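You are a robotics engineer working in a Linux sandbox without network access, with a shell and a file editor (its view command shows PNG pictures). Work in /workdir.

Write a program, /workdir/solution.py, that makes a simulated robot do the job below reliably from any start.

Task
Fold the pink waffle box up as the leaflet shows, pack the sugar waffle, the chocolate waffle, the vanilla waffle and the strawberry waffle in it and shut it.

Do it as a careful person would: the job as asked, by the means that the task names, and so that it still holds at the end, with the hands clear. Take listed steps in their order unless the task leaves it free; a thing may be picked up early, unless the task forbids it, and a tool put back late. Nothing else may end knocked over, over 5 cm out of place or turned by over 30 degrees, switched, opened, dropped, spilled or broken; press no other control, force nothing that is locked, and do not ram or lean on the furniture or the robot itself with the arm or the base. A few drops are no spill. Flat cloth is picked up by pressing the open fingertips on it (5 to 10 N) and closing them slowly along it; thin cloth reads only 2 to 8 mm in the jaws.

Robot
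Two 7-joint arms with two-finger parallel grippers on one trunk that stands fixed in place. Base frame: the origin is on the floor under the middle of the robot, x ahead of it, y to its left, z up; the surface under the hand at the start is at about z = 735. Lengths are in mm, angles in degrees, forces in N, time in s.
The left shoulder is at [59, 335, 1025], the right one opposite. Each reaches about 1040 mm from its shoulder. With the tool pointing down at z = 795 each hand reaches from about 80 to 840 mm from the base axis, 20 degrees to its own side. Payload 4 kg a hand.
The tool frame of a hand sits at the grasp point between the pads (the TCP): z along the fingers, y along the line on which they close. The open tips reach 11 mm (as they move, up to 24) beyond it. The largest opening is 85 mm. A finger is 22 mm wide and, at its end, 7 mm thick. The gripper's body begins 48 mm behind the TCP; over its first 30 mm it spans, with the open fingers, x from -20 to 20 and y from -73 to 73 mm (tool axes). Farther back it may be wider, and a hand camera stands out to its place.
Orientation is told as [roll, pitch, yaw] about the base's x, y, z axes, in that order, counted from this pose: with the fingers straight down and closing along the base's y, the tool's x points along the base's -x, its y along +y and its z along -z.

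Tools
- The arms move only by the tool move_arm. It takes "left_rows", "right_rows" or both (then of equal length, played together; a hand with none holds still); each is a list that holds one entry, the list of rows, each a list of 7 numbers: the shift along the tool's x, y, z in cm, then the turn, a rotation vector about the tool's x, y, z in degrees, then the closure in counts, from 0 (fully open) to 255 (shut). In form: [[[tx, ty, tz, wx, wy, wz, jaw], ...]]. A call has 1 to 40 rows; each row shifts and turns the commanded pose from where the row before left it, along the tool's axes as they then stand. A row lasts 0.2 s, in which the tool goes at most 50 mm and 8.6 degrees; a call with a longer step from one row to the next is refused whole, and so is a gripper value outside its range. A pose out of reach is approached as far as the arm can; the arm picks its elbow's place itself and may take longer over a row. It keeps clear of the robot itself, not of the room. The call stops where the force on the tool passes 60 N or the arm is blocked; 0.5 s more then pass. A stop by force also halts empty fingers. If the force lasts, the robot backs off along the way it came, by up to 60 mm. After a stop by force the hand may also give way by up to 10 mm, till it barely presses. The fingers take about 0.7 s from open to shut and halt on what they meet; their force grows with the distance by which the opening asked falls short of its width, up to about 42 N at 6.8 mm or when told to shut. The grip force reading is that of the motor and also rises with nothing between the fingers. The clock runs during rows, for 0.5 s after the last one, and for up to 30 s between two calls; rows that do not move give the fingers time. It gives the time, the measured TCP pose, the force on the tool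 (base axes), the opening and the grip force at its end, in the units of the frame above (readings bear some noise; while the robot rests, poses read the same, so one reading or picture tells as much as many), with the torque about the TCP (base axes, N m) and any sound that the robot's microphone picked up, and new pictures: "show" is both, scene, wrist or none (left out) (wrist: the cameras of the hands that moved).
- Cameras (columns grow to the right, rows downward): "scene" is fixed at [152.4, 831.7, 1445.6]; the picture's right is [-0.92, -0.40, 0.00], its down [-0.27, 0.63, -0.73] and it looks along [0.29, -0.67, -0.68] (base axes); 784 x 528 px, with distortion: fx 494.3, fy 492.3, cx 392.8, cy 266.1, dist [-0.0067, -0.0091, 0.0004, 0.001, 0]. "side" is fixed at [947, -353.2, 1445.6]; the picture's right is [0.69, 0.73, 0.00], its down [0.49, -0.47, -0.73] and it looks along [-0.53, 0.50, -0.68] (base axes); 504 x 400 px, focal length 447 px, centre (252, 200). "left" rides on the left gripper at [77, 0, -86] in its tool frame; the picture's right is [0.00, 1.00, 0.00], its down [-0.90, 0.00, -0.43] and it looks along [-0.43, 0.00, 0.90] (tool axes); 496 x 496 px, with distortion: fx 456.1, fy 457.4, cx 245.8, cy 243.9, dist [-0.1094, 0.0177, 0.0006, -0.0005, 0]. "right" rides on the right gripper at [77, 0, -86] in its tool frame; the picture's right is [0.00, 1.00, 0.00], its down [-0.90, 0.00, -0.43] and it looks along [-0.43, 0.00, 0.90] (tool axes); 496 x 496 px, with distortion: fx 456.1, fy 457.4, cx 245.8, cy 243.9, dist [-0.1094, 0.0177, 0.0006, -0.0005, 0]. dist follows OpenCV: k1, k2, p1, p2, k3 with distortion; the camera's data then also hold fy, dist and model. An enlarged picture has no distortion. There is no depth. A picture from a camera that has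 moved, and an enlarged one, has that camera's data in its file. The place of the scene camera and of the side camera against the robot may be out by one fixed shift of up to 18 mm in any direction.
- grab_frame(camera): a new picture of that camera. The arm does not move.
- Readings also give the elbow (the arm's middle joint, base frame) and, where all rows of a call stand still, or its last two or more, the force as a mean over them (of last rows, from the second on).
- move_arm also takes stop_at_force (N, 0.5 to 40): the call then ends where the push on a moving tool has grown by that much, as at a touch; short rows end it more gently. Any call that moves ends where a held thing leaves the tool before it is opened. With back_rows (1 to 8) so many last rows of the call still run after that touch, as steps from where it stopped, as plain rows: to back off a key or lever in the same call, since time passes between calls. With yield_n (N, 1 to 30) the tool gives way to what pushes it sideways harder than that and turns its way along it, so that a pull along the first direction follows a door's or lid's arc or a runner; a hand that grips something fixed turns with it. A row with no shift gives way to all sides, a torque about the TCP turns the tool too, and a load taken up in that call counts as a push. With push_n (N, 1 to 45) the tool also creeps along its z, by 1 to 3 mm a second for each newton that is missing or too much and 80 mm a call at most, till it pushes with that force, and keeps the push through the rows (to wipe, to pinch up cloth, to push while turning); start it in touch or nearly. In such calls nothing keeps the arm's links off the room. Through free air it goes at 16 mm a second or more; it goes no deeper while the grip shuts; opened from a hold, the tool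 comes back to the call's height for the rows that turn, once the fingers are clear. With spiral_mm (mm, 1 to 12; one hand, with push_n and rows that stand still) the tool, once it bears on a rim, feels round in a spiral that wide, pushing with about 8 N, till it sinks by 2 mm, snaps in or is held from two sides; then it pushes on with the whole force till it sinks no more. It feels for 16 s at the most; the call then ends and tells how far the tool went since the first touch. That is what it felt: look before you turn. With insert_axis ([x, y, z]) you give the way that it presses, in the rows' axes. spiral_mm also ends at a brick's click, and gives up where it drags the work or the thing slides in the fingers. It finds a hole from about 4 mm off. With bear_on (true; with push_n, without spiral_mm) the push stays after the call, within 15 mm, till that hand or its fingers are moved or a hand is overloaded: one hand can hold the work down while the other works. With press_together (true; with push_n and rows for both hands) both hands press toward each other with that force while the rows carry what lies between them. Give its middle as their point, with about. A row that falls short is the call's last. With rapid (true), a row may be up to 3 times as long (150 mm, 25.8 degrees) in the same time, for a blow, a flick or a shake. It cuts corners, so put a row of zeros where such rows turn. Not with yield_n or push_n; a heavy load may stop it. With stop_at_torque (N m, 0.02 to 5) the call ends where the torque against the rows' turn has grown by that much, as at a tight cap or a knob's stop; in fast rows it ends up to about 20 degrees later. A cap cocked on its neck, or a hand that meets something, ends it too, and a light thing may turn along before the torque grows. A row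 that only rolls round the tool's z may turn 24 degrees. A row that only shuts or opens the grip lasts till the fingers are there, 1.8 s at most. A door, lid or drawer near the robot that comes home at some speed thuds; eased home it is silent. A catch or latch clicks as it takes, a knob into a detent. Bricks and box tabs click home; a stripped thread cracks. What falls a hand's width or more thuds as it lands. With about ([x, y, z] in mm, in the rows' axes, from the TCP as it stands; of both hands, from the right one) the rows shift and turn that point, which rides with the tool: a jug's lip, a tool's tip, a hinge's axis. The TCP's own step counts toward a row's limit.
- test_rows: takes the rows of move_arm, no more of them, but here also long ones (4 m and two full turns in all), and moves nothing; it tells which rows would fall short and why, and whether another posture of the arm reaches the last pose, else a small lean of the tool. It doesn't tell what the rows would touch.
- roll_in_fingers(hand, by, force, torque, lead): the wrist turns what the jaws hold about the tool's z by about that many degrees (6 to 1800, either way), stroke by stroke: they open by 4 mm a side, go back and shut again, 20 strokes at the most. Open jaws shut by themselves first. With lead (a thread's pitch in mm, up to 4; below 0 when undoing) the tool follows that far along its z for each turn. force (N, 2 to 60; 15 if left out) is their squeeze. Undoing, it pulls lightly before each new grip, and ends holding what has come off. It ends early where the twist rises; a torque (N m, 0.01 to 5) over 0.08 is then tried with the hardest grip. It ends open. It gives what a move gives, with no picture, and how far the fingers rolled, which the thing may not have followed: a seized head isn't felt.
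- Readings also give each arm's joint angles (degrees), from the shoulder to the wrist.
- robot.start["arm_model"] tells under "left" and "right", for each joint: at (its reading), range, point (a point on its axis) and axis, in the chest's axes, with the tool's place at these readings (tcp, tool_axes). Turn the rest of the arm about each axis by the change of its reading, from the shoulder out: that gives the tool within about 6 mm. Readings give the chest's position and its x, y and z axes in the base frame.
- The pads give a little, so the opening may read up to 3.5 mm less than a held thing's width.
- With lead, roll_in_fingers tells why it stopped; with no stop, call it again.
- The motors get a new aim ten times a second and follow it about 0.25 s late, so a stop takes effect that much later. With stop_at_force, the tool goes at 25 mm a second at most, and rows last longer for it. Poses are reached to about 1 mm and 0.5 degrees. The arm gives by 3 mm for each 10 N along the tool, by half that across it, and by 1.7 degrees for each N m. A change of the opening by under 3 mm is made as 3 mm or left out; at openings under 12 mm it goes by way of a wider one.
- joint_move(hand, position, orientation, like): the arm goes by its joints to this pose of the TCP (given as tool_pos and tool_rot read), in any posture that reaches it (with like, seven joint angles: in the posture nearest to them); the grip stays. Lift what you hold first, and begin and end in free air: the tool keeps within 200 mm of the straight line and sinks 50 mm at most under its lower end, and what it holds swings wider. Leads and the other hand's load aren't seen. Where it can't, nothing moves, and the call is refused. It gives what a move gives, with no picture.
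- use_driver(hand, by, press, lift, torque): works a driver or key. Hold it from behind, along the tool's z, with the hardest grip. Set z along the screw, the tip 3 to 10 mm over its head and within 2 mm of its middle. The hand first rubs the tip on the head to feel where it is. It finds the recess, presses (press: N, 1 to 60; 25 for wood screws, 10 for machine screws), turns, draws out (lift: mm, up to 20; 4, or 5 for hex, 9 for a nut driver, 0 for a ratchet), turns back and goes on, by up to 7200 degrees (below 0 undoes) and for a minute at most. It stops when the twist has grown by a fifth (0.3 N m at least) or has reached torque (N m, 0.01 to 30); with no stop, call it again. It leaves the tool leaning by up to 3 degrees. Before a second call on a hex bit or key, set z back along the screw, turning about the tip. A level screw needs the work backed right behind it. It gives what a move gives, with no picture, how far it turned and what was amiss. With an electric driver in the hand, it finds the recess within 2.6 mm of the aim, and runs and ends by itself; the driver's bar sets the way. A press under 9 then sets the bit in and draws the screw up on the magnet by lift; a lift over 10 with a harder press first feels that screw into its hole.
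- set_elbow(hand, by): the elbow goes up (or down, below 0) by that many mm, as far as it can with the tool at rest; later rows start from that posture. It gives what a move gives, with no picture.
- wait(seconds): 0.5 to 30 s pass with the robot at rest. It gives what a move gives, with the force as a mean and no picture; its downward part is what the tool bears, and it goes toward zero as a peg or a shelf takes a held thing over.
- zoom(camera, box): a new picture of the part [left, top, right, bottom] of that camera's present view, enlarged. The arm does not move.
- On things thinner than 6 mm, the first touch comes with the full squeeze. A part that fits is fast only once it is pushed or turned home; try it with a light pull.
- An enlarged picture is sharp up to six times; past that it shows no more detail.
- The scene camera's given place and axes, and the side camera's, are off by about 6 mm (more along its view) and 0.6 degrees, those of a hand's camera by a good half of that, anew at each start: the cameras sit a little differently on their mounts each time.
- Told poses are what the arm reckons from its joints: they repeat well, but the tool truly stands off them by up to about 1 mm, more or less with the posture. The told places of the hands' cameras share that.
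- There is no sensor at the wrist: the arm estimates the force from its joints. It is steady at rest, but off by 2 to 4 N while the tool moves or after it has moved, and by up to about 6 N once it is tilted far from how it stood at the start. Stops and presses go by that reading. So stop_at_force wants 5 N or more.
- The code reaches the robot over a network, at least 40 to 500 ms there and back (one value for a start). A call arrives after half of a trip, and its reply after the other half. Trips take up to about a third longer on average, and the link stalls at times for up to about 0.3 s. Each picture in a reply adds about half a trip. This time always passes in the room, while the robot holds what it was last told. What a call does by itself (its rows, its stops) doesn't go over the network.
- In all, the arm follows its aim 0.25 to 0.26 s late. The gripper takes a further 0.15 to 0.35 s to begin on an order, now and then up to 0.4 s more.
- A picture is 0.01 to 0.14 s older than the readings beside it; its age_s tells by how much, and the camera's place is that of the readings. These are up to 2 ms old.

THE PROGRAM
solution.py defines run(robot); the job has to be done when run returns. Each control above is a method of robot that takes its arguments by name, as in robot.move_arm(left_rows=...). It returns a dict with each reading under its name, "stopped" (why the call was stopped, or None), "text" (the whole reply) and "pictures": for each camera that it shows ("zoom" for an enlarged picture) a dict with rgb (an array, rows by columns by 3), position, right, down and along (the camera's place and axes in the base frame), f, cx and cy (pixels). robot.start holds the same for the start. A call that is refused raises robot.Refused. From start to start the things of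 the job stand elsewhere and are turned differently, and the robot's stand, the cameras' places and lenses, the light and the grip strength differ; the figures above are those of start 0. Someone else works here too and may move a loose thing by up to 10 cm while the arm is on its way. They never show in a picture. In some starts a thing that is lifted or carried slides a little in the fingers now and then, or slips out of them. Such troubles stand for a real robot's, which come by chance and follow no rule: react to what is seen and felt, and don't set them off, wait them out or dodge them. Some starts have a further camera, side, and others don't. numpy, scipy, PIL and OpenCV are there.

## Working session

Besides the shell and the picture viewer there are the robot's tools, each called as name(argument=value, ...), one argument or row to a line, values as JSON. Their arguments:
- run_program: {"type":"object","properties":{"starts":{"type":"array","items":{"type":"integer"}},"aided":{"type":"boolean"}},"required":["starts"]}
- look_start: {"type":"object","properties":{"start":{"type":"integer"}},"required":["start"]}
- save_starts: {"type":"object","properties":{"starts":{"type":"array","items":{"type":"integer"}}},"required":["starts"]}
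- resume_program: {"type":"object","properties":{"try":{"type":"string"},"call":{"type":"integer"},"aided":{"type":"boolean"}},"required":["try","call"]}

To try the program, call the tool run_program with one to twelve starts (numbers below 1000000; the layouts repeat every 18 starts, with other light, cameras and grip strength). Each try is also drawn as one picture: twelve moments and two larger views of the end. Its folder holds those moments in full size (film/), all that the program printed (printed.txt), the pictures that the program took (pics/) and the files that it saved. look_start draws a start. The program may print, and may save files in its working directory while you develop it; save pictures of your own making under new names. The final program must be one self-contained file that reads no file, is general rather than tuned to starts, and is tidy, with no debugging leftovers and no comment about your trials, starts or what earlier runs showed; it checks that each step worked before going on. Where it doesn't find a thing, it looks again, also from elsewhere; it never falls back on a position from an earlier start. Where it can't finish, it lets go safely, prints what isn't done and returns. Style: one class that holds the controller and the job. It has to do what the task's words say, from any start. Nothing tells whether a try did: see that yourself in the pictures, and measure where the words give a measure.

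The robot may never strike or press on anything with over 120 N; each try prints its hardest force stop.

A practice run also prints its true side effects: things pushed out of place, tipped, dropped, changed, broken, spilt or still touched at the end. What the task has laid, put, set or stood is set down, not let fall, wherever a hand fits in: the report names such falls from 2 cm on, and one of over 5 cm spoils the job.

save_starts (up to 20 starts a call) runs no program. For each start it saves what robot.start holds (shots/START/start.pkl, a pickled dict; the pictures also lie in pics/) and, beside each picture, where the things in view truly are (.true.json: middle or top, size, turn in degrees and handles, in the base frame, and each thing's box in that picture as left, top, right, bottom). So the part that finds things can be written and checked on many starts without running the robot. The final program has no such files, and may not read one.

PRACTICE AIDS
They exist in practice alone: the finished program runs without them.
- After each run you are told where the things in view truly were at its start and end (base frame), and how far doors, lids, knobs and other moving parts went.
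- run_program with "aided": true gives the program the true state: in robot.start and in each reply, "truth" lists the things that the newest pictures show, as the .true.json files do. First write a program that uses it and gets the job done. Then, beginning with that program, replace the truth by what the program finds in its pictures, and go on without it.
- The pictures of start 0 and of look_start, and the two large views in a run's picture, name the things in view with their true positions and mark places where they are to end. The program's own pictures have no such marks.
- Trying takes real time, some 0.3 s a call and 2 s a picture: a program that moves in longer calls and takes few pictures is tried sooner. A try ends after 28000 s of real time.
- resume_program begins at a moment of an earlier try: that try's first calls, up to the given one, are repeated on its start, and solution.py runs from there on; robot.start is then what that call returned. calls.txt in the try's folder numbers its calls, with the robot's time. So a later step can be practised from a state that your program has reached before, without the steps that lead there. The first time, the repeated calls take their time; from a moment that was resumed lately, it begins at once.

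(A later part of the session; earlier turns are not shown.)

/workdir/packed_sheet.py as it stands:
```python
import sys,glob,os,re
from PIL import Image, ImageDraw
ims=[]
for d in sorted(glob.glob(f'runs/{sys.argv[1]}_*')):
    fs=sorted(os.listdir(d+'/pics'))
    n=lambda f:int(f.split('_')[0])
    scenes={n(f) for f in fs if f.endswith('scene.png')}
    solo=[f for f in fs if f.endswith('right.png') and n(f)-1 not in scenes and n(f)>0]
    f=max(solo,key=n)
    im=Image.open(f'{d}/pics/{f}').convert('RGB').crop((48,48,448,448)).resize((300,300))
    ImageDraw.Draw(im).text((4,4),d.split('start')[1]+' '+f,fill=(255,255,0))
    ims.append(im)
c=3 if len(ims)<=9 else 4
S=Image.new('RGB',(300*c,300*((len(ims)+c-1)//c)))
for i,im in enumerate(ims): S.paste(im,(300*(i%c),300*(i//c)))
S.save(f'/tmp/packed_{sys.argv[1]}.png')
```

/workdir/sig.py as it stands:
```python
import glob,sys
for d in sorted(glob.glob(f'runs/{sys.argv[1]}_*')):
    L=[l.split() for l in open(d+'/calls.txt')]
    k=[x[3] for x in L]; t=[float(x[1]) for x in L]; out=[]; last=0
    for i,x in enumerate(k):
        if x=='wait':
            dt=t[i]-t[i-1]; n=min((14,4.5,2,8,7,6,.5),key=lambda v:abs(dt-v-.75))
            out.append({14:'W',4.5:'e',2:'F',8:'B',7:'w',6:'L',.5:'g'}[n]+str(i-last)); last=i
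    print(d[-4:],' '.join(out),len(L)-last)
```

run_program(
  starts=[11016,11017,11018,11019,11020,11021,11022,11023,11024],
)

```text
start 11016: the program ran to its end; ended at 818 s after 470 calls; force stops 0; side effects: none; picture: runs/132_start11016/film.png
truly, at the start (base frame, mm): pink waffle box middle [414.0, 246.0, 736.0], turned -14.0 degrees; sugar waffle middle [491.0, -230.0, 749.0], turned -38.0 degrees; pink waffle box inside top [414.0, 248.0, 737.0], turned -14.0 degrees; chocolate waffle middle [540.0, -171.0, 749.0], turned -43.0 degrees; vanilla waffle middle [404.0, -157.0, 749.0], turned -41.0 degrees; strawberry waffle middle [452.0, -98.0, 749.0], turned -37.0 degrees; waffle tray middle [472.0, -164.0, 741.0], turned -130.0 degrees; pink waffle box right back ear middle [567.0, 320.0, 736.0], turned to 0.0 degrees (shut 90.0, open 0.0); pink waffle box right side middle [541.0, 214.0, 736.0], turned to 0.0 degrees (shut 90.0, open 0.0); pink waffle box back wall middle [441.0, 353.0, 736.0], turned to -0.0 degrees (shut 90.0, open 0.0); pink waffle box right lid wing middle [585.0, 428.0, 736.0], turned to 0.0 degrees (shut 90.0, open 0.0); pink waffle box right front ear middle [513.0, 106.0, 736.0], turned to -0.0 degrees (shut 90.0, open 0.0); pink waffle box lid middle [467.0, 455.0, 736.0], turned to 0.0 degrees (shut 90.0, open 0.0); pink waffle box front wall middle [387.0, 139.0, 736.0], turned to -0.0 degrees (shut 90.0, open 0.0); pink waffle box wall top middle [380.0, 113.0, 736.0], turned to -0.0 degrees (shut 90.0, open 0.0); pink waffle box left back ear middle [315.0, 384.0, 736.0], turned to 0.0 degrees (shut 90.0, open 0.0)
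truly, at the end (base frame, mm): pink waffle box middle [487.0, 96.0, 736.0], turned 0.0 degrees; pink waffle box inside top [487.0, 98.0, 737.0], turned 0.0 degrees; pink waffle box wall top middle [486.0, 13.0, 785.0], turned to 84.4 degrees (shut 90.0, open 0.0); pink waffle box front wall middle [486.0, 11.0, 761.0], turned to 89.4 degrees (shut 90.0, open 0.0); pink waffle box inner wall middle [486.0, 17.0, 762.0], turned to 94.8 degrees (shut 90.0, open 0.0); pink waffle box lid flap middle [486.0, 21.0, 758.0], turned to 85.1 degrees (shut 90.0, open 0.0); pink waffle box lid middle [487.0, 103.0, 782.0], turned to 94.7 degrees (shut 90.0, open 0.0); pink waffle box left lid wing middle [384.0, 101.0, 762.0], turned to 90.5 degrees (shut 90.0, open 0.0); pink waffle box right lid wing middle [589.0, 100.0, 762.0], turned to 88.7 degrees (shut 90.0, open 0.0); pink waffle box left side middle [380.0, 97.0, 761.0], turned to 89.7 degrees (shut 90.0, open 0.0); pink waffle box right side middle [593.0, 96.0, 761.0], turned to 90.1 degrees (shut 90.0, open 0.0); pink waffle box back wall middle [487.0, 183.0, 761.0], turned to 87.6 degrees (shut 90.0, open 0.0); waffle tray middle [472.0, -164.0, 741.0], turned -130.0 degrees; waffle box leaflet middle [789.0, 128.0, 868.0], turned -86.0 degrees
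truly, parts that move: pink waffle box right back ear turns from 90 (shut) to 0 (open) degrees: 0 at the start, -12.7 to 147.2 on the way, 89.5 at the end; pink waffle box right side turns from 90 (shut) to 0 (open) degrees: 0 at the start, 0 to 142 on the way, 90.1 at the end; pink waffle box back wall turns from 90 (shut) to 0 (open) degrees: -0 at the start, -0 to 90.6 on the way, 87.6 at the end; pink waffle box right lid wing turns from 90 (shut) to 0 (open) degrees: 0 at the start, 0 to 151.3 on the way, 88.7 at the end; pink waffle box right front ear turns from 90 (shut) to 0 (open) degrees: -0 at the start, -12.7 to 147.4 on the way, 89.6 at the end; pink waffle box lid turns from 90 (shut) to 0 (open) degrees: 0 at the start, -0.9 to 94.7 on the way, 94.7 at the end; pink waffle box front wall turns from 90 (shut) to 0 (open) degrees: -0 at the start, -0 to 90.7 on the way, 89.4 at the end; pink waffle box wall top turns from 90 (shut) to 0 (open) degrees: -0 at the start, -0 to 99.9 on the way, 84.4 at the end
The box is folded, packed and shut.

start 11017: the program ran to its end; ended at 748 s after 459 calls; force stops 0; side effects: none; picture: runs/132_start11017/film.png
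truly, at the start (base frame, mm): pink waffle box middle [380.0, 149.0, 736.0], turned -6.0 degrees; sugar waffle middle [392.0, -152.0, 749.0], turned 135.0 degrees; pink waffle box inside top [380.0, 150.0, 737.0], turned -6.0 degrees; chocolate waffle middle [336.0, -204.0, 749.0], turned 130.0 degrees; vanilla waffle middle [470.0, -235.0, 749.0], turned 132.0 degrees; strawberry waffle middle [415.0, -287.0, 749.0], turned 136.0 degrees; pink waffle box front wall middle [368.0, 39.0, 736.0], turned to -0.0 degrees (shut 90.0, open 0.0); pink waffle box wall top middle [366.0, 13.0, 736.0], turned to -0.0 degrees (shut 90.0, open 0.0); waffle tray middle [403.0, -219.0, 741.0], turned 43.0 degrees; pink waffle box inner wall middle [363.0, -14.0, 736.0], turned to -0.0 degrees (shut 90.0, open 0.0); pink waffle box right front ear middle [498.0, 24.0, 736.0], turned to -0.0 degrees (shut 90.0, open 0.0); pink waffle box left front ear middle [239.0, 51.0, 736.0], turned to -0.0 degrees (shut 90.0, open 0.0); pink waffle box right side middle [510.0, 136.0, 736.0], turned to 0.0 degrees (shut 90.0, open 0.0); pink waffle box left side middle [250.0, 162.0, 736.0], turned to 0.0 degrees (shut 90.0, open 0.0); pink waffle box back wall middle [391.0, 258.0, 736.0], turned to -0.0 degrees (shut 90.0, open 0.0); pink waffle box right back ear middle [521.0, 244.0, 736.0], turned to 0.0 degrees (shut 90.0, open 0.0)
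truly, at the end (base frame, mm): pink waffle box middle [497.0, 52.0, 736.0], turned 0.0 degrees; pink waffle box inside top [497.0, 53.0, 737.0], turned 0.0 degrees; pink waffle box wall top middle [497.0, -31.0, 785.0], turned to 83.9 degrees (shut 90.0, open 0.0); pink waffle box front wall middle [497.0, -34.0, 761.0], turned to 89.4 degrees (shut 90.0, open 0.0); pink waffle box inner wall middle [497.0, -28.0, 762.0], turned to 95.2 degrees (shut 90.0, open 0.0); pink waffle box lid flap middle [497.0, -24.0, 758.0], turned to 85.1 degrees (shut 90.0, open 0.0); pink waffle box lid middle [497.0, 58.0, 782.0], turned to 94.7 degrees (shut 90.0, open 0.0); pink waffle box left lid wing middle [395.0, 55.0, 762.0], turned to 90.1 degrees (shut 90.0, open 0.0); pink waffle box back wall middle [497.0, 138.0, 761.0], turned to 87.6 degrees (shut 90.0, open 0.0); pink waffle box right lid wing middle [600.0, 55.0, 762.0], turned to 88.8 degrees (shut 90.0, open 0.0); pink waffle box left side middle [391.0, 52.0, 761.0], turned to 89.6 degrees (shut 90.0, open 0.0); pink waffle box right side middle [603.0, 52.0, 761.0], turned to 90.2 degrees (shut 90.0, open 0.0); waffle tray middle [403.0, -219.0, 741.0], turned 43.0 degrees; waffle box leaflet middle [738.0, 118.0, 868.0], turned -92.0 degrees
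truly, parts that move: pink waffle box front wall turns from 90 (shut) to 0 (open) degrees: -0 at the start, -0 to 89.9 on the way, 89.4 at the end; pink waffle box wall top turns from 90 (shut) to 0 (open) degrees: -0 at the start, -0 to 98 on the way, 83.9 at the end; pink waffle box inner wall turns from 90 (shut) to 0 (open) degrees: -0 at the start, -0 to 107.6 on the way, 95.2 at the end; pink waffle box right front ear turns from 90 (shut) to 0 (open) degrees: -0 at the start, -14 to 145.8 on the way, 89.6 at the end; pink waffle box left front ear turns from 90 (shut) to 0 (open) degrees: -0 at the start, -14.8 to 147.1 on the way, 89.6 at the end; pink waffle box right side turns from 90 (shut) to 0 (open) degrees: 0 at the start, 0 to 142.6 on the way, 90.2 at the end; pink waffle box left side turns from 90 (shut) to 0 (open) degrees: 0 at the start, 0 to 143 on the way, 89.6 at the end; pink waffle box back wall turns from 90 (shut) to 0 (open) degrees: -0 at the start, -0.1 to 90.9 on the way, 87.6 at the end
The box is folded, packed and shut.

start 11018: the program ran to its end; ended at 816 s after 459 calls; force stops 0; side effects: none; picture: runs/132_start11018/film.png
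truly, at the start (base frame, mm): pink waffle box middle [400.0, 254.0, 736.0], turned 9.0 degrees; sugar waffle middle [446.0, -116.0, 749.0], turned 158.0 degrees; pink waffle box inside top [400.0, 255.0, 737.0], turned 9.0 degrees; chocolate waffle middle [415.0, -185.0, 749.0], turned 153.0 degrees; vanilla waffle middle [551.0, -163.0, 749.0], turned 155.0 degrees; strawberry waffle middle [520.0, -232.0, 749.0], turned 159.0 degrees; waffle tray middle [483.0, -174.0, 741.0], turned 66.0 degrees; pink waffle box front wall middle [418.0, 145.0, 736.0], turned to -0.0 degrees (shut 90.0, open 0.0); pink waffle box wall top middle [422.0, 118.0, 736.0], turned to -0.0 degrees (shut 90.0, open 0.0); pink waffle box inner wall middle [426.0, 92.0, 736.0], turned to -0.0 degrees (shut 90.0, open 0.0); pink waffle box right front ear middle [547.0, 164.0, 736.0], turned to -0.0 degrees (shut 90.0, open 0.0); pink waffle box left front ear middle [289.0, 122.0, 736.0], turned to -0.0 degrees (shut 90.0, open 0.0); pink waffle box right side middle [529.0, 274.0, 736.0], turned to 0.0 degrees (shut 90.0, open 0.0); pink waffle box left side middle [271.0, 233.0, 736.0], turned to 0.0 degrees (shut 90.0, open 0.0); pink waffle box back wall middle [383.0, 362.0, 736.0], turned to -0.0 degrees (shut 90.0, open 0.0); pink waffle box right back ear middle [511.0, 382.0, 736.0], turned to 0.0 degrees (shut 90.0, open 0.0)
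truly, at the end (base frame, mm): pink waffle box inside top [489.0, 86.0, 737.0], turned 0.0 degrees; pink waffle box wall top middle [488.0, 1.0, 785.0], turned to 84.4 degrees (shut 90.0, open 0.0); pink waffle box front wall middle [488.0, -1.0, 761.0], turned to 89.4 degrees (shut 90.0, open 0.0); pink waffle box inner wall middle [488.0, 5.0, 762.0], turned to 94.7 degrees (shut 90.0, open 0.0); pink waffle box lid flap middle [488.0, 9.0, 758.0], turned to 85.1 degrees (shut 90.0, open 0.0); pink waffle box lid middle [489.0, 91.0, 782.0], turned to 94.7 degrees (shut 90.0, open 0.0); pink waffle box left lid wing middle [387.0, 89.0, 762.0], turned to 91.0 degrees (shut 90.0, open 0.0); pink waffle box right lid wing middle [591.0, 88.0, 762.0], turned to 89.3 degrees (shut 90.0, open 0.0); pink waffle box left side middle [382.0, 85.0, 761.0], turned to 89.6 degrees (shut 90.0, open 0.0); pink waffle box back wall middle [489.0, 171.0, 761.0], turned to 87.6 degrees (shut 90.0, open 0.0); pink waffle box right side middle [595.0, 84.0, 761.0], turned to 90.0 degrees (shut 90.0, open 0.0); waffle tray middle [483.0, -174.0, 741.0], turned 66.0 degrees; waffle box leaflet middle [783.0, 182.0, 868.0], turned -90.0 degrees
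truly, parts that move: pink waffle box front wall turns from 90 (shut) to 0 (open) degrees: -0 at the start, -0 to 90.7 on the way, 89.4 at the end; pink waffle box wall top turns from 90 (shut) to 0 (open) degrees: -0 at the start, -0 to 98.8 on the way, 84.4 at the end; pink waffle box inner wall turns from 90 (shut) to 0 (open) degrees: -0 at the start, -0 to 107.9 on the way, 94.7 at the end; pink waffle box right front ear turns from 90 (shut) to 0 (open) degrees: -0 at the start, -12 to 145.9 on the way, 89.6 at the end; pink waffle box left front ear turns from 90 (shut) to 0 (open) degrees: -0 at the start, -17.7 to 146.9 on the way, 89.6 at the end; pink waffle box right side turns from 90 (shut) to 0 (open) degrees: 0 at the start, 0 to 141.6 on the way, 90 at the end; pink waffle box left side turns from 90 (shut) to 0 (open) degrees: 0 at the start, 0 to 143.6 on the way, 89.6 at the end; pink waffle box back wall turns from 90 (shut) to 0 (open) degrees: -0 at the start, -0.2 to 90.9 on the way, 87.6 at the end
The box is folded, packed and shut.

start 11019: the program ran to its end; ended at 840 s after 500 calls; force stops 0; side effects: vanilla waffle was let fall 3 cm into its place; picture: runs/132_start11019/film.png
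truly, at the start (base frame, mm): pink waffle box middle [447.0, 351.0, 736.0], turned 9.0 degrees; sugar waffle middle [344.0, -9.0, 749.0], turned 174.0 degrees; pink waffle box inside top [447.0, 352.0, 737.0], turned 9.0 degrees; chocolate waffle middle [333.0, -84.0, 749.0], turned 169.0 degrees; vanilla waffle middle [457.0, -25.0, 749.0], turned 171.0 degrees; strawberry waffle middle [446.0, -100.0, 749.0], turned 175.0 degrees; waffle tray middle [395.0, -54.0, 741.0], turned 82.0 degrees; pink waffle box front wall middle [464.0, 242.0, 736.0], turned to -0.0 degrees (shut 90.0, open 0.0); pink waffle box wall top middle [468.0, 215.0, 736.0], turned to -0.0 degrees (shut 90.0, open 0.0); pink waffle box inner wall middle [472.0, 189.0, 736.0], turned to -0.0 degrees (shut 90.0, open 0.0); pink waffle box right front ear middle [593.0, 260.0, 736.0], turned to -0.0 degrees (shut 90.0, open 0.0); pink waffle box right side middle [576.0, 371.0, 736.0], turned to 0.0 degrees (shut 90.0, open 0.0); pink waffle box left front ear middle [336.0, 220.0, 736.0], turned to -0.0 degrees (shut 90.0, open 0.0); pink waffle box left side middle [318.0, 331.0, 736.0], turned to 0.0 degrees (shut 90.0, open 0.0); pink waffle box back wall middle [430.0, 459.0, 736.0], turned to -0.0 degrees (shut 90.0, open 0.0); pink waffle box right back ear middle [559.0, 479.0, 736.0], turned to 0.0 degrees (shut 90.0, open 0.0)
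truly, at the end (base frame, mm): pink waffle box middle [469.0, 141.0, 736.0], turned -3.0 degrees; pink waffle box inside top [469.0, 143.0, 737.0], turned -3.0 degrees; pink waffle box wall top middle [465.0, 58.0, 785.0], turned to 84.7 degrees (shut 90.0, open 0.0); pink waffle box front wall middle [464.0, 55.0, 761.0], turned to 89.4 degrees (shut 90.0, open 0.0); pink waffle box inner wall middle [465.0, 61.0, 761.0], turned to 94.4 degrees (shut 90.0, open 0.0); pink waffle box lid flap middle [465.0, 66.0, 758.0], turned to 85.1 degrees (shut 90.0, open 0.0); pink waffle box lid middle [469.0, 147.0, 782.0], turned to 94.7 degrees (shut 90.0, open 0.0); waffle tray middle [395.0, -54.0, 741.0], turned 82.0 degrees; pink waffle box right lid wing middle [571.0, 139.0, 762.0], turned to 89.8 degrees (shut 90.0, open 0.0); pink waffle box left lid wing middle [367.0, 150.0, 762.0], turned to 91.4 degrees (shut 90.0, open 0.0); pink waffle box right side middle [575.0, 136.0, 761.0], turned to 90.6 degrees (shut 90.0, open 0.0); pink waffle box left side middle [363.0, 147.0, 761.0], turned to 89.6 degrees (shut 90.0, open 0.0); pink waffle box back wall middle [473.0, 228.0, 761.0], turned to 87.6 degrees (shut 90.0, open 0.0); waffle box leaflet middle [792.0, 295.0, 868.0], turned -91.0 degrees
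truly, parts that move: pink waffle box front wall turns from 90 (shut) to 0 (open) degrees: -0 at the start, -0 to 90.2 on the way, 89.4 at the end; pink waffle box wall top turns from 90 (shut) to 0 (open) degrees: -0 at the start, -0 to 98.8 on the way, 84.7 at the end; pink waffle box inner wall turns from 90 (shut) to 0 (open) degrees: -0 at the start, -0 to 108.4 on the way, 94.4 at the end; pink waffle box right front ear turns from 90 (shut) to 0 (open) degrees: -0 at the start, -12.4 to 146.1 on the way, 89.6 at the end; pink waffle box right side turns from 90 (shut) to 0 (open) degrees: 0 at the start, 0 to 141.8 on the way, 90.6 at the end; pink waffle box left front ear turns from 90 (shut) to 0 (open) degrees: -0 at the start, -17.1 to 145.1 on the way, 89.6 at the end; pink waffle box left side turns from 90 (shut) to 0 (open) degrees: 0 at the start, 0 to 143.4 on the way, 89.6 at the end; pink waffle box back wall turns from 90 (shut) to 0 (open) degrees: -0 at the start, -0.2 to 90.5 on the way, 87.6 at the end
Trying again: a waffle has slipped out of the fingers.
The box is folded, packed and shut.

start 11020: the program ran to its end; ended at 876 s after 457 calls; force stops 0; side effects: none; picture: runs/132_start11020/film.png
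truly, at the start (base frame, mm): pink waffle box middle [415.0, 73.0, 736.0], turned -7.0 degrees; sugar waffle middle [476.0, -308.0, 749.0], turned 18.0 degrees; pink waffle box inside top [416.0, 74.0, 737.0], turned -7.0 degrees; chocolate waffle middle [455.0, -235.0, 749.0], turned 13.0 degrees; vanilla waffle middle [367.0, -339.0, 749.0], turned 15.0 degrees; strawberry waffle middle [346.0, -266.0, 749.0], turned 19.0 degrees; pink waffle box front wall middle [402.0, -36.0, 736.0], turned to -0.0 degrees (shut 90.0, open 0.0); pink waffle box wall top middle [399.0, -63.0, 736.0], turned to -0.0 degrees (shut 90.0, open 0.0); pink waffle box inner wall middle [395.0, -90.0, 736.0], turned to -0.0 degrees (shut 90.0, open 0.0); pink waffle box left front ear middle [272.0, -22.0, 736.0], turned to -0.0 degrees (shut 90.0, open 0.0); pink waffle box left side middle [286.0, 89.0, 736.0], turned to 0.0 degrees (shut 90.0, open 0.0); pink waffle box right front ear middle [531.0, -54.0, 736.0], turned to -0.0 degrees (shut 90.0, open 0.0); pink waffle box right side middle [545.0, 57.0, 736.0], turned to 0.0 degrees (shut 90.0, open 0.0); pink waffle box back wall middle [429.0, 182.0, 736.0], turned to -0.0 degrees (shut 90.0, open 0.0); waffle tray middle [411.0, -287.0, 741.0], turned -74.0 degrees; pink waffle box left back ear middle [299.0, 197.0, 736.0], turned to 0.0 degrees (shut 90.0, open 0.0)
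truly, at the end (base frame, mm): pink waffle box inside top [443.0, -56.0, 737.0], turned 0.0 degrees; pink waffle box wall top middle [442.0, -140.0, 785.0], turned to 84.0 degrees (shut 90.0, open 0.0); pink waffle box front wall middle [442.0, -143.0, 761.0], turned to 89.4 degrees (shut 90.0, open 0.0); pink waffle box inner wall middle [442.0, -137.0, 762.0], turned to 95.1 degrees (shut 90.0, open 0.0); pink waffle box lid flap middle [442.0, -133.0, 758.0], turned to 85.1 degrees (shut 90.0, open 0.0); pink waffle box lid middle [443.0, -51.0, 782.0], turned to 94.7 degrees (shut 90.0, open 0.0); waffle tray middle [411.0, -287.0, 741.0], turned -74.0 degrees; pink waffle box left lid wing middle [340.0, -53.0, 762.0], turned to 90.4 degrees (shut 90.0, open 0.0); pink waffle box right lid wing middle [545.0, -54.0, 762.0], turned to 89.5 degrees (shut 90.0, open 0.0); pink waffle box left side middle [336.0, -57.0, 761.0], turned to 89.6 degrees (shut 90.0, open 0.0); pink waffle box right side middle [549.0, -58.0, 761.0], turned to 90.4 degrees (shut 90.0, open 0.0); pink waffle box back wall middle [443.0, 29.0, 761.0], turned to 87.6 degrees (shut 90.0, open 0.0); pink waffle box left back ear middle [363.0, 26.0, 761.0], turned to 89.6 degrees (shut 90.0, open 0.0); waffle box leaflet middle [733.0, 135.0, 868.0], turned -93.0 degrees
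truly, parts that move: pink waffle box front wall turns from 90 (shut) to 0 (open) degrees: -0 at the start, -0 to 90.5 on the way, 89.4 at the end; pink waffle box wall top turns from 90 (shut) to 0 (open) degrees: -0 at the start, -0 to 99.8 on the way, 84 at the end; pink waffle box inner wall turns from 90 (shut) to 0 (open) degrees: -0 at the start, -0 to 107.6 on the way, 95.1 at the end; pink waffle box left front ear turns from 90 (shut) to 0 (open) degrees: -0 at the start, -14.6 to 147.6 on the way, 89.6 at the end; pink waffle box left side turns from 90 (shut) to 0 (open) degrees: 0 at the start, 0 to 142.9 on the way, 89.6 at the end; pink waffle box right front ear turns from 90 (shut) to 0 (open) degrees: -0 at the start, -12.1 to 144.8 on the way, 89.6 at the end; pink waffle box right side turns from 90 (shut) to 0 (open) degrees: 0 at the start, 0 to 141.6 on the way, 90.4 at the end; pink waffle box back wall turns from 90 (shut) to 0 (open) degrees: -0 at the start, -0 to 91 on the way, 87.6 at the end
The box is folded, packed and shut.

start 11021: the program ran to its end; ended at 792 s after 474 calls; force stops 0; side effects: none; picture: runs/132_start11021/film.png
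truly, at the start (base frame, mm): pink waffle box middle [349.0, 253.0, 736.0], turned -7.0 degrees; sugar waffle middle [437.0, -159.0, 749.0], turned 56.0 degrees; pink waffle box inside top [350.0, 255.0, 737.0], turned -7.0 degrees; chocolate waffle middle [376.0, -114.0, 749.0], turned 51.0 degrees; vanilla waffle middle [369.0, -251.0, 749.0], turned 53.0 degrees; strawberry waffle middle [308.0, -206.0, 749.0], turned 57.0 degrees; pink waffle box right side middle [479.0, 237.0, 736.0], turned to 0.0 degrees (shut 90.0, open 0.0); pink waffle box right front ear middle [465.0, 126.0, 736.0], turned to -0.0 degrees (shut 90.0, open 0.0); pink waffle box right back ear middle [492.0, 345.0, 736.0], turned to 0.0 degrees (shut 90.0, open 0.0); waffle box leaflet middle [739.0, 102.0, 868.0], turned -87.0 degrees; pink waffle box front wall middle [335.0, 144.0, 736.0], turned to -0.0 degrees (shut 90.0, open 0.0); pink waffle box wall top middle [332.0, 117.0, 736.0], turned to -0.0 degrees (shut 90.0, open 0.0); pink waffle box inner wall middle [329.0, 91.0, 736.0], turned to -0.0 degrees (shut 90.0, open 0.0); pink waffle box back wall middle [363.0, 362.0, 736.0], turned to -0.0 degrees (shut 90.0, open 0.0); waffle tray middle [372.0, -182.0, 741.0], turned -36.0 degrees; pink waffle box right lid wing middle [497.0, 455.0, 736.0], turned to 0.0 degrees (shut 90.0, open 0.0)
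truly, at the end (base frame, mm): pink waffle box middle [494.0, 84.0, 736.0], turned 0.0 degrees; pink waffle box inside top [494.0, 86.0, 737.0], turned 0.0 degrees; pink waffle box wall top middle [494.0, 1.0, 785.0], turned to 84.1 degrees (shut 90.0, open 0.0); pink waffle box front wall middle [494.0, -1.0, 761.0], turned to 89.4 degrees (shut 90.0, open 0.0); pink waffle box inner wall middle [494.0, 5.0, 762.0], turned to 95.0 degrees (shut 90.0, open 0.0); pink waffle box lid flap middle [494.0, 9.0, 758.0], turned to 85.1 degrees (shut 90.0, open 0.0); pink waffle box lid middle [494.0, 91.0, 782.0], turned to 94.7 degrees (shut 90.0, open 0.0); pink waffle box right lid wing middle [597.0, 88.0, 762.0], turned to 89.4 degrees (shut 90.0, open 0.0); pink waffle box left lid wing middle [392.0, 88.0, 762.0], turned to 89.8 degrees (shut 90.0, open 0.0); pink waffle box right side middle [600.0, 84.0, 761.0], turned to 90.4 degrees (shut 90.0, open 0.0); pink waffle box left side middle [388.0, 84.0, 761.0], turned to 89.6 degrees (shut 90.0, open 0.0); pink waffle box back wall middle [494.0, 171.0, 761.0], turned to 87.6 degrees (shut 90.0, open 0.0); waffle tray middle [372.0, -182.0, 741.0], turned -36.0 degrees; waffle box leaflet middle [739.0, 102.0, 868.0], turned -87.0 degrees
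truly, parts that move: pink waffle box right side turns from 90 (shut) to 0 (open) degrees: 0 at the start, 0 to 142.3 on the way, 90.4 at the end; pink waffle box right front ear turns from 90 (shut) to 0 (open) degrees: -0 at the start, -13.4 to 146.6 on the way, 89.6 at the end; pink waffle box right back ear turns from 90 (shut) to 0 (open) degrees: 0 at the start, -13.4 to 148.3 on the way, 89.5 at the end; pink waffle box front wall turns from 90 (shut) to 0 (open) degrees: -0 at the start, -0 to 90.5 on the way, 89.4 at the end; pink waffle box wall top turns from 90 (shut) to 0 (open) degrees: -0 at the start, -0 to 99 on the way, 84.1 at the end; pink waffle box inner wall turns from 90 (shut) to 0 (open) degrees: -0 at the start, -0 to 107.9 on the way, 95 at the end; pink waffle box back wall turns from 90 (shut) to 0 (open) degrees: -0 at the start, -0 to 91.1 on the way, 87.6 at the end; pink waffle box right lid wing turns from 90 (shut) to 0 (open) degrees: 0 at the start, 0 to 152.5 on the way, 89.4 at the end
The box is folded, packed and shut.

start 11022: the program ran to its end; ended at 784 s after 521 calls; force stops 0; side effects: none; picture: runs/132_start11022/film.png
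truly, at the start (base frame, mm): pink waffle box middle [450.0, 194.0, 736.0], turned -23.0 degrees; sugar waffle middle [549.0, -71.0, 749.0], turned 112.0 degrees; pink waffle box inside top [450.0, 195.0, 737.0], turned -23.0 degrees; chocolate waffle middle [478.0, -97.0, 749.0], turned 107.0 degrees; vanilla waffle middle [589.0, -178.0, 749.0], turned 109.0 degrees; strawberry waffle middle [518.0, -204.0, 749.0], turned 113.0 degrees; waffle tray middle [533.0, -138.0, 741.0], turned 20.0 degrees; pink waffle box back wall middle [493.0, 295.0, 736.0], turned to -0.0 degrees (shut 90.0, open 0.0); pink waffle box right side middle [570.0, 143.0, 736.0], turned to 0.0 degrees (shut 90.0, open 0.0); pink waffle box right back ear middle [613.0, 243.0, 736.0], turned to 0.0 degrees (shut 90.0, open 0.0); pink waffle box front wall middle [407.0, 92.0, 736.0], turned to -0.0 degrees (shut 90.0, open 0.0); pink waffle box left side middle [330.0, 245.0, 736.0], turned to 0.0 degrees (shut 90.0, open 0.0); pink waffle box left back ear middle [373.0, 345.0, 736.0], turned to 0.0 degrees (shut 90.0, open 0.0); pink waffle box lid middle [534.0, 392.0, 736.0], turned to 0.0 degrees (shut 90.0, open 0.0); pink waffle box wall top middle [396.0, 67.0, 736.0], turned to -0.0 degrees (shut 90.0, open 0.0); pink waffle box right front ear middle [526.0, 40.0, 736.0], turned to -0.0 degrees (shut 90.0, open 0.0)
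truly, at the end (base frame, mm): pink waffle box middle [477.0, 119.0, 736.0], turned -2.0 degrees; pink waffle box inside top [477.0, 120.0, 737.0], turned -2.0 degrees; pink waffle box wall top middle [474.0, 36.0, 785.0], turned to 85.3 degrees (shut 90.0, open 0.0); pink waffle box front wall middle [473.0, 33.0, 761.0], turned to 89.4 degrees (shut 90.0, open 0.0); pink waffle box inner wall middle [474.0, 39.0, 761.0], turned to 93.8 degrees (shut 90.0, open 0.0); pink waffle box lid flap middle [474.0, 43.0, 758.0], turned to 85.1 degrees (shut 90.0, open 0.0); pink waffle box lid middle [477.0, 125.0, 782.0], turned to 94.7 degrees (shut 90.0, open 0.0); pink waffle box right lid wing middle [580.0, 119.0, 762.0], turned to 88.0 degrees (shut 90.0, open 0.0); pink waffle box left lid wing middle [375.0, 126.0, 762.0], turned to 90.8 degrees (shut 90.0, open 0.0); pink waffle box right side middle [583.0, 115.0, 761.0], turned to 90.1 degrees (shut 90.0, open 0.0); pink waffle box left side middle [370.0, 123.0, 761.0], turned to 89.6 degrees (shut 90.0, open 0.0); pink waffle box back wall middle [480.0, 205.0, 761.0], turned to 87.6 degrees (shut 90.0, open 0.0); waffle tray middle [533.0, -138.0, 741.0], turned 20.0 degrees; waffle box leaflet middle [830.0, 238.0, 868.0], turned -94.0 degrees
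truly, parts that move: pink waffle box back wall turns from 90 (shut) to 0 (open) degrees: -0 at the start, -0 to 90.8 on the way, 87.6 at the end; pink waffle box right side turns from 90 (shut) to 0 (open) degrees: 0 at the start, 0 to 141.4 on the way, 90.1 at the end; pink waffle box right back ear turns from 90 (shut) to 0 (open) degrees: 0 at the start, -11.7 to 146.9 on the way, 89.5 at the end; pink waffle box front wall turns from 90 (shut) to 0 (open) degrees: -0 at the start, -0 to 91.2 on the way, 89.4 at the end; pink waffle box left side turns from 90 (shut) to 0 (open) degrees: 0 at the start, 0 to 143.1 on the way, 89.6 at the end; pink waffle box left back ear turns from 90 (shut) to 0 (open) degrees: 0 at the start, -15.8 to 146.6 on the way, 89.5 at the end; pink waffle box lid turns from 90 (shut) to 0 (open) degrees: 0 at the start, -0.8 to 94.7 on the way, 94.7 at the end; pink waffle box wall top turns from 90 (shut) to 0 (open) degrees: -0 at the start, -0 to 99.7 on the way, 85.3 at the end
Trying again: a waffle has slipped out of the fingers.
Trying again: the waffle is not where it should be.
The box is folded, packed and shut.

start 11023: the program ran to its end; ended at 787 s after 461 calls; force stops 0; side effects: none; picture: runs/132_start11023/film.png
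truly, at the start (base frame, mm): pink waffle box middle [417.0, 228.0, 736.0], turned 9.0 degrees; sugar waffle middle [411.0, -136.0, 749.0], turned 164.0 degrees; pink waffle box inside top [417.0, 229.0, 737.0], turned 9.0 degrees; chocolate waffle middle [388.0, -208.0, 749.0], turned 159.0 degrees; vanilla waffle middle [520.0, -170.0, 749.0], turned 161.0 degrees; strawberry waffle middle [497.0, -242.0, 749.0], turned 165.0 degrees; pink waffle box right front ear middle [563.0, 137.0, 736.0], turned to -0.0 degrees (shut 90.0, open 0.0); pink waffle box right side middle [546.0, 247.0, 736.0], turned to 0.0 degrees (shut 90.0, open 0.0); pink waffle box front wall middle [434.0, 119.0, 736.0], turned to -0.0 degrees (shut 90.0, open 0.0); pink waffle box wall top middle [438.0, 92.0, 736.0], turned to -0.0 degrees (shut 90.0, open 0.0); pink waffle box inner wall middle [442.0, 66.0, 736.0], turned to -0.0 degrees (shut 90.0, open 0.0); waffle tray middle [454.0, -189.0, 741.0], turned 72.0 degrees; pink waffle box right back ear middle [529.0, 355.0, 736.0], turned to 0.0 degrees (shut 90.0, open 0.0); pink waffle box back wall middle [400.0, 336.0, 736.0], turned to -0.0 degrees (shut 90.0, open 0.0); waffle box leaflet middle [794.0, 197.0, 868.0], turned -77.0 degrees; pink waffle box left front ear middle [305.0, 97.0, 736.0], turned to -0.0 degrees (shut 90.0, open 0.0)
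truly, at the end (base frame, mm): pink waffle box middle [486.0, 41.0, 736.0], turned 1.0 degrees; pink waffle box inside top [486.0, 43.0, 737.0], turned 1.0 degrees; pink waffle box wall top middle [487.0, -42.0, 785.0], turned to 84.1 degrees (shut 90.0, open 0.0); pink waffle box front wall middle [487.0, -45.0, 761.0], turned to 89.4 degrees (shut 90.0, open 0.0); pink waffle box inner wall middle [487.0, -38.0, 762.0], turned to 95.0 degrees (shut 90.0, open 0.0); pink waffle box lid flap middle [487.0, -34.0, 758.0], turned to 85.1 degrees (shut 90.0, open 0.0); pink waffle box lid middle [486.0, 48.0, 782.0], turned to 94.7 degrees (shut 90.0, open 0.0); waffle tray middle [454.0, -189.0, 741.0], turned 72.0 degrees; pink waffle box left lid wing middle [384.0, 44.0, 762.0], turned to 90.9 degrees (shut 90.0, open 0.0); pink waffle box left side middle [379.0, 40.0, 761.0], turned to 89.6 degrees (shut 90.0, open 0.0); pink waffle box right lid wing middle [588.0, 46.0, 762.0], turned to 89.4 degrees (shut 90.0, open 0.0); pink waffle box right side middle [592.0, 42.0, 761.0], turned to 90.2 degrees (shut 90.0, open 0.0); pink waffle box back wall middle [485.0, 128.0, 761.0], turned to 87.6 degrees (shut 90.0, open 0.0); waffle box leaflet middle [794.0, 197.0, 868.0], turned -77.0 degrees
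truly, parts that move: pink waffle box right front ear turns from 90 (shut) to 0 (open) degrees: -0 at the start, -13.3 to 145.3 on the way, 89.6 at the end; pink waffle box right side turns from 90 (shut) to 0 (open) degrees: 0 at the start, 0 to 142.2 on the way, 90.2 at the end; pink waffle box front wall turns from 90 (shut) to 0 (open) degrees: -0 at the start, -0 to 90.5 on the way, 89.4 at the end; pink waffle box wall top turns from 90 (shut) to 0 (open) degrees: -0 at the start, -0 to 100 on the way, 84.1 at the end; pink waffle box inner wall turns from 90 (shut) to 0 (open) degrees: -0 at the start, -0 to 107.6 on the way, 95 at the end; pink waffle box right back ear turns from 90 (shut) to 0 (open) degrees: 0 at the start, -13.2 to 147.9 on the way, 89.5 at the end; pink waffle box back wall turns from 90 (shut) to 0 (open) degrees: -0 at the start, -0.1 to 91 on the way, 87.6 at the end; pink waffle box left front ear turns from 90 (shut) to 0 (open) degrees: -0 at the start, -19.2 to 146.9 on the way, 89.6 at the end
The box is folded, packed and shut.

start 11024: the program ran to its end; ended at 794 s after 458 calls; force stops 0; side effects: none; picture: runs/132_start11024/film.png
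truly, at the start (base frame, mm): pink waffle box middle [407.0, 234.0, 736.0], turned -18.0 degrees; sugar waffle middle [494.0, -220.0, 749.0], turned -43.0 degrees; pink waffle box inside top [408.0, 236.0, 737.0], turned -18.0 degrees; chocolate waffle middle [548.0, -166.0, 749.0], turned -48.0 degrees; vanilla waffle middle [413.0, -140.0, 749.0], turned -46.0 degrees; strawberry waffle middle [467.0, -85.0, 749.0], turned -42.0 degrees; waffle tray middle [481.0, -153.0, 741.0], turned -135.0 degrees; pink waffle box front wall middle [373.0, 130.0, 736.0], turned to -0.0 degrees (shut 90.0, open 0.0); pink waffle box wall top middle [364.0, 104.0, 736.0], turned to -0.0 degrees (shut 90.0, open 0.0); pink waffle box right side middle [531.0, 193.0, 736.0], turned to 0.0 degrees (shut 90.0, open 0.0); pink waffle box right front ear middle [496.0, 87.0, 736.0], turned to -0.0 degrees (shut 90.0, open 0.0); pink waffle box inner wall middle [356.0, 79.0, 736.0], turned to -0.0 degrees (shut 90.0, open 0.0); pink waffle box back wall middle [442.0, 339.0, 736.0], turned to -0.0 degrees (shut 90.0, open 0.0); pink waffle box left side middle [283.0, 275.0, 736.0], turned to 0.0 degrees (shut 90.0, open 0.0); pink waffle box left front ear middle [248.0, 169.0, 736.0], turned to -0.0 degrees (shut 90.0, open 0.0); pink waffle box right back ear middle [565.0, 297.0, 736.0], turned to 0.0 degrees (shut 90.0, open 0.0)
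truly, at the end (base frame, mm): pink waffle box middle [483.0, 115.0, 736.0], turned -2.0 degrees; pink waffle box inside top [483.0, 116.0, 737.0], turned -2.0 degrees; pink waffle box wall top middle [480.0, 32.0, 785.0], turned to 84.0 degrees (shut 90.0, open 0.0); pink waffle box front wall middle [480.0, 29.0, 761.0], turned to 89.4 degrees (shut 90.0, open 0.0); pink waffle box inner wall middle [480.0, 35.0, 762.0], turned to 95.1 degrees (shut 90.0, open 0.0); pink waffle box lid flap middle [480.0, 39.0, 758.0], turned to 85.1 degrees (shut 90.0, open 0.0); pink waffle box lid middle [484.0, 121.0, 782.0], turned to 94.7 degrees (shut 90.0, open 0.0); pink waffle box left lid wing middle [382.0, 123.0, 762.0], turned to 92.1 degrees (shut 90.0, open 0.0); pink waffle box left side middle [377.0, 119.0, 761.0], turned to 89.6 degrees (shut 90.0, open 0.0); pink waffle box right lid wing middle [586.0, 114.0, 762.0], turned to 88.8 degrees (shut 90.0, open 0.0); pink waffle box right side middle [589.0, 110.0, 761.0], turned to 90.2 degrees (shut 90.0, open 0.0); pink waffle box back wall middle [487.0, 201.0, 761.0], turned to 87.6 degrees (shut 90.0, open 0.0); waffle tray middle [480.0, -153.0, 741.0], turned -135.0 degrees; pink waffle box left back ear middle [407.0, 201.0, 761.0], turned to 89.5 degrees (shut 90.0, open 0.0); waffle box leaflet middle [787.0, 79.0, 868.0], turned -96.0 degrees
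truly, parts that move: pink waffle box front wall turns from 90 (shut) to 0 (open) degrees: -0 at the start, -0 to 90.2 on the way, 89.4 at the end; pink waffle box wall top turns from 90 (shut) to 0 (open) degrees: -0 at the start, -0 to 98.4 on the way, 84 at the end; pink waffle box right side turns from 90 (shut) to 0 (open) degrees: 0 at the start, 0 to 142.8 on the way, 90.2 at the end; pink waffle box right front ear turns from 90 (shut) to 0 (open) degrees: -0 at the start, -14.5 to 144 on the way, 89.6 at the end; pink waffle box inner wall turns from 90 (shut) to 0 (open) degrees: -0 at the start, -0 to 107.7 on the way, 95.1 at the end; pink waffle box back wall turns from 90 (shut) to 0 (open) degrees: -0 at the start, -0.2 to 90.7 on the way, 87.6 at the end; pink waffle box left side turns from 90 (shut) to 0 (open) degrees: 0 at the start, 0 to 142.4 on the way, 89.6 at the end; pink waffle box left front ear turns from 90 (shut) to 0 (open) degrees: -0 at the start, -13.6 to 147.1 on the way, 89.6 at the end
The box is folded, packed and shut.
```

```bash
cd /workdir; python3 sig.py 132; python3 packed_sheet.py 132; cmp solution.py runs/132_start11024/solution.py && cmp solution.py runs/131_start10017/solution.py && echo same-file; grep -H "Trying" runs/13[12]_*/printed.txt
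```

```text
1016 W32 W40 e23 e4 e23 e4 F25 B31 w43 w27 w27 g49 g27 g27 g27 L53 8
1017 W32 W41 e23 e4 e23 e4 F25 B31 w28 w43 w27 g36 g28 g27 g27 L52 8
1018 W33 W40 e23 e4 e23 e4 F25 B31 w43 w27 w27 g36 g27 g28 g27 L53 8
1019 W32 W40 e24 e4 e23 e4 F40 B45 w43 w27 w28 g38 g27 g28 g7 g29 L53 8
1020 W32 W41 e23 e4 e23 e4 F26 B30 w43 w27 w27 g36 g27 g27 g27 L52 8
1021 W32 W41 e23 e4 e23 e4 F26 B30 w43 w43 w27 g36 g27 g27 g27 L53 8
1022 W32 W40 e23 e4 e23 e4 F26 B30 w43 w27 w27 g36 g27 g7 g49 g27 g3 g3 g27 g3 L52 8
1023 W32 W40 e24 e4 e23 e4 F26 B31 w43 w27 w28 g36 g27 g27 g28 L53 8
1024 W32 W40 e24 e4 e23 e4 F25 B30 w43 w26 w27 g36 g27 g3 g27 g27 L52 8
same-file
runs/131_start10020/printed.txt:Trying again: the waffle is not where it should be.
runs/131_start10022/printed.txt:Trying again: a waffle has slipped out of the fingers.
runs/131_start10022/printed.txt:Trying again: a waffle has slipped out of the fingers.
runs/132_start11019/printed.txt:Trying again: a waffle has slipped out of the fingers.
runs/132_start11022/printed.txt:Trying again: a waffle has slipped out of the fingers.
runs/132_start11022/printed.txt:Trying again: the waffle is not where it should be.
```

View /tmp/packed_132.png

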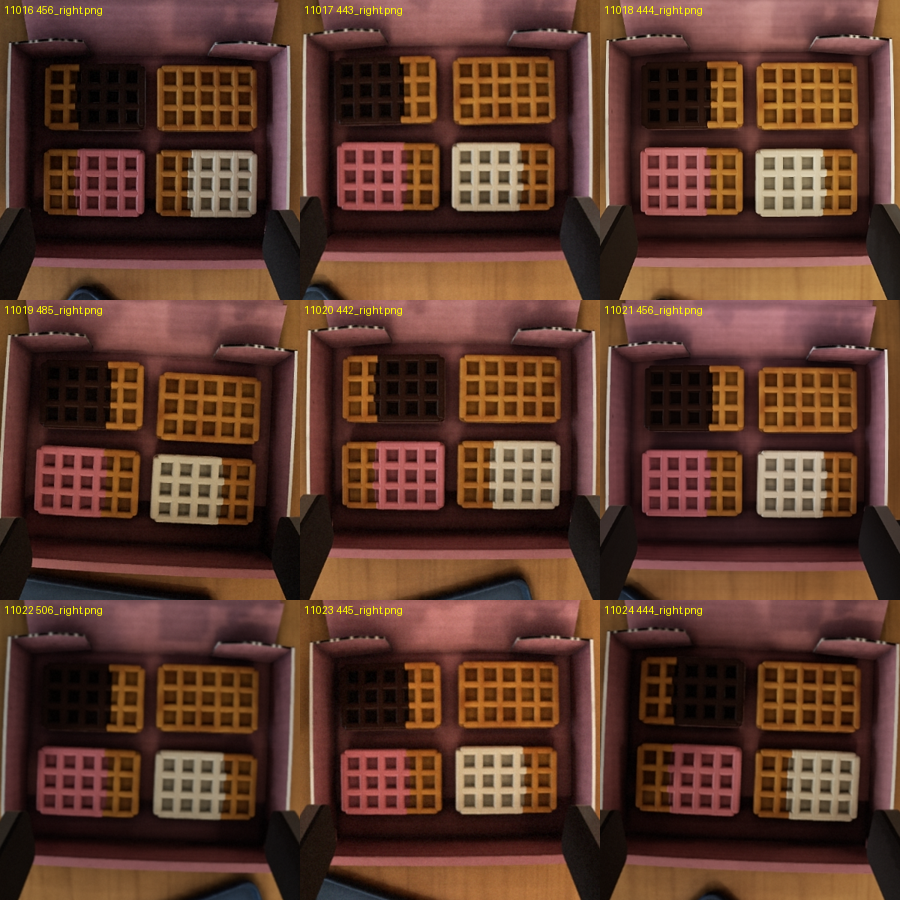

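View /workdir/runs/132_start11019/film.png

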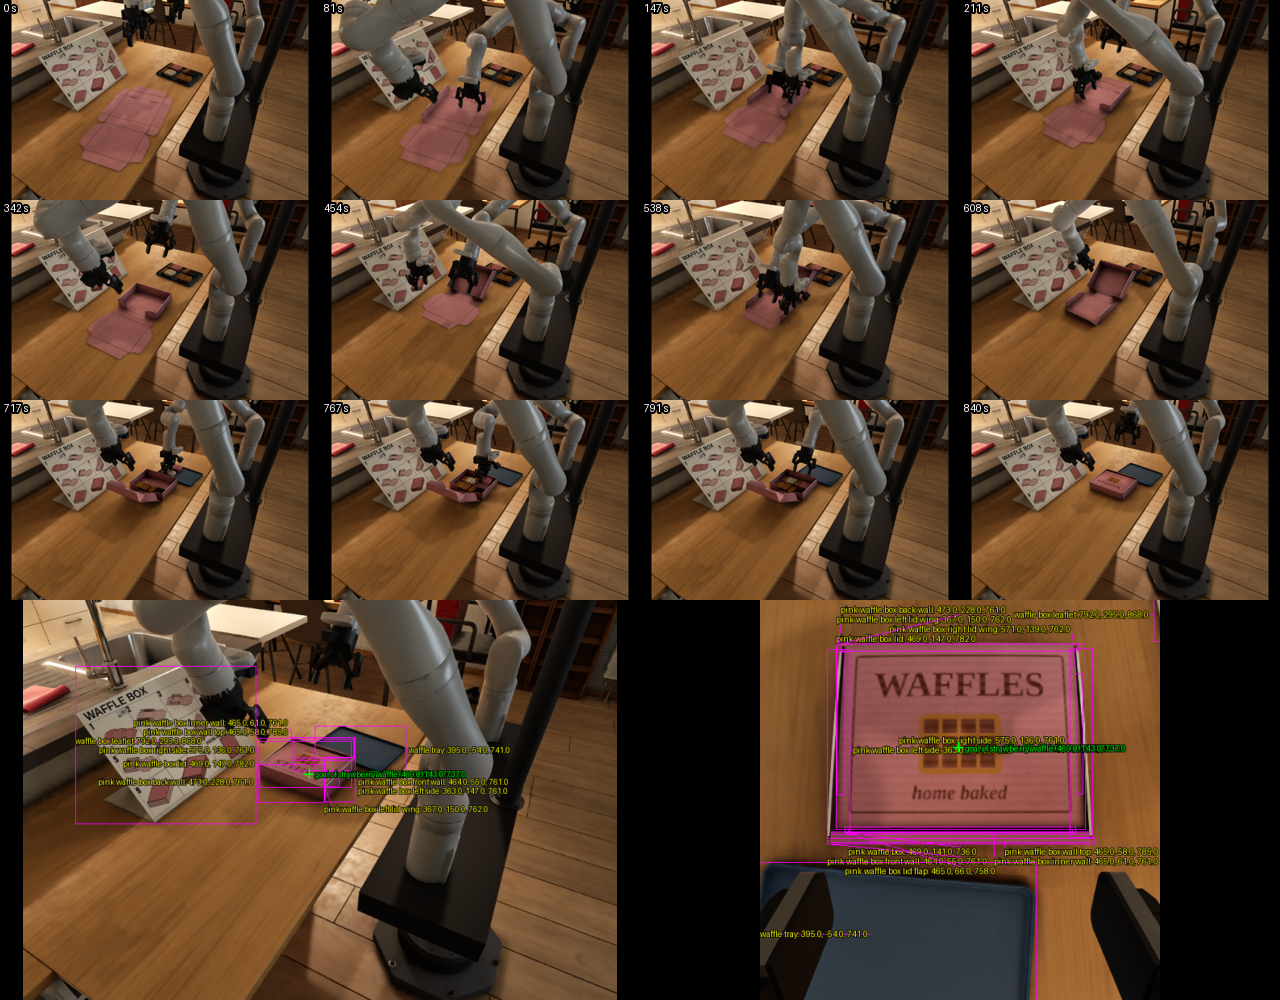

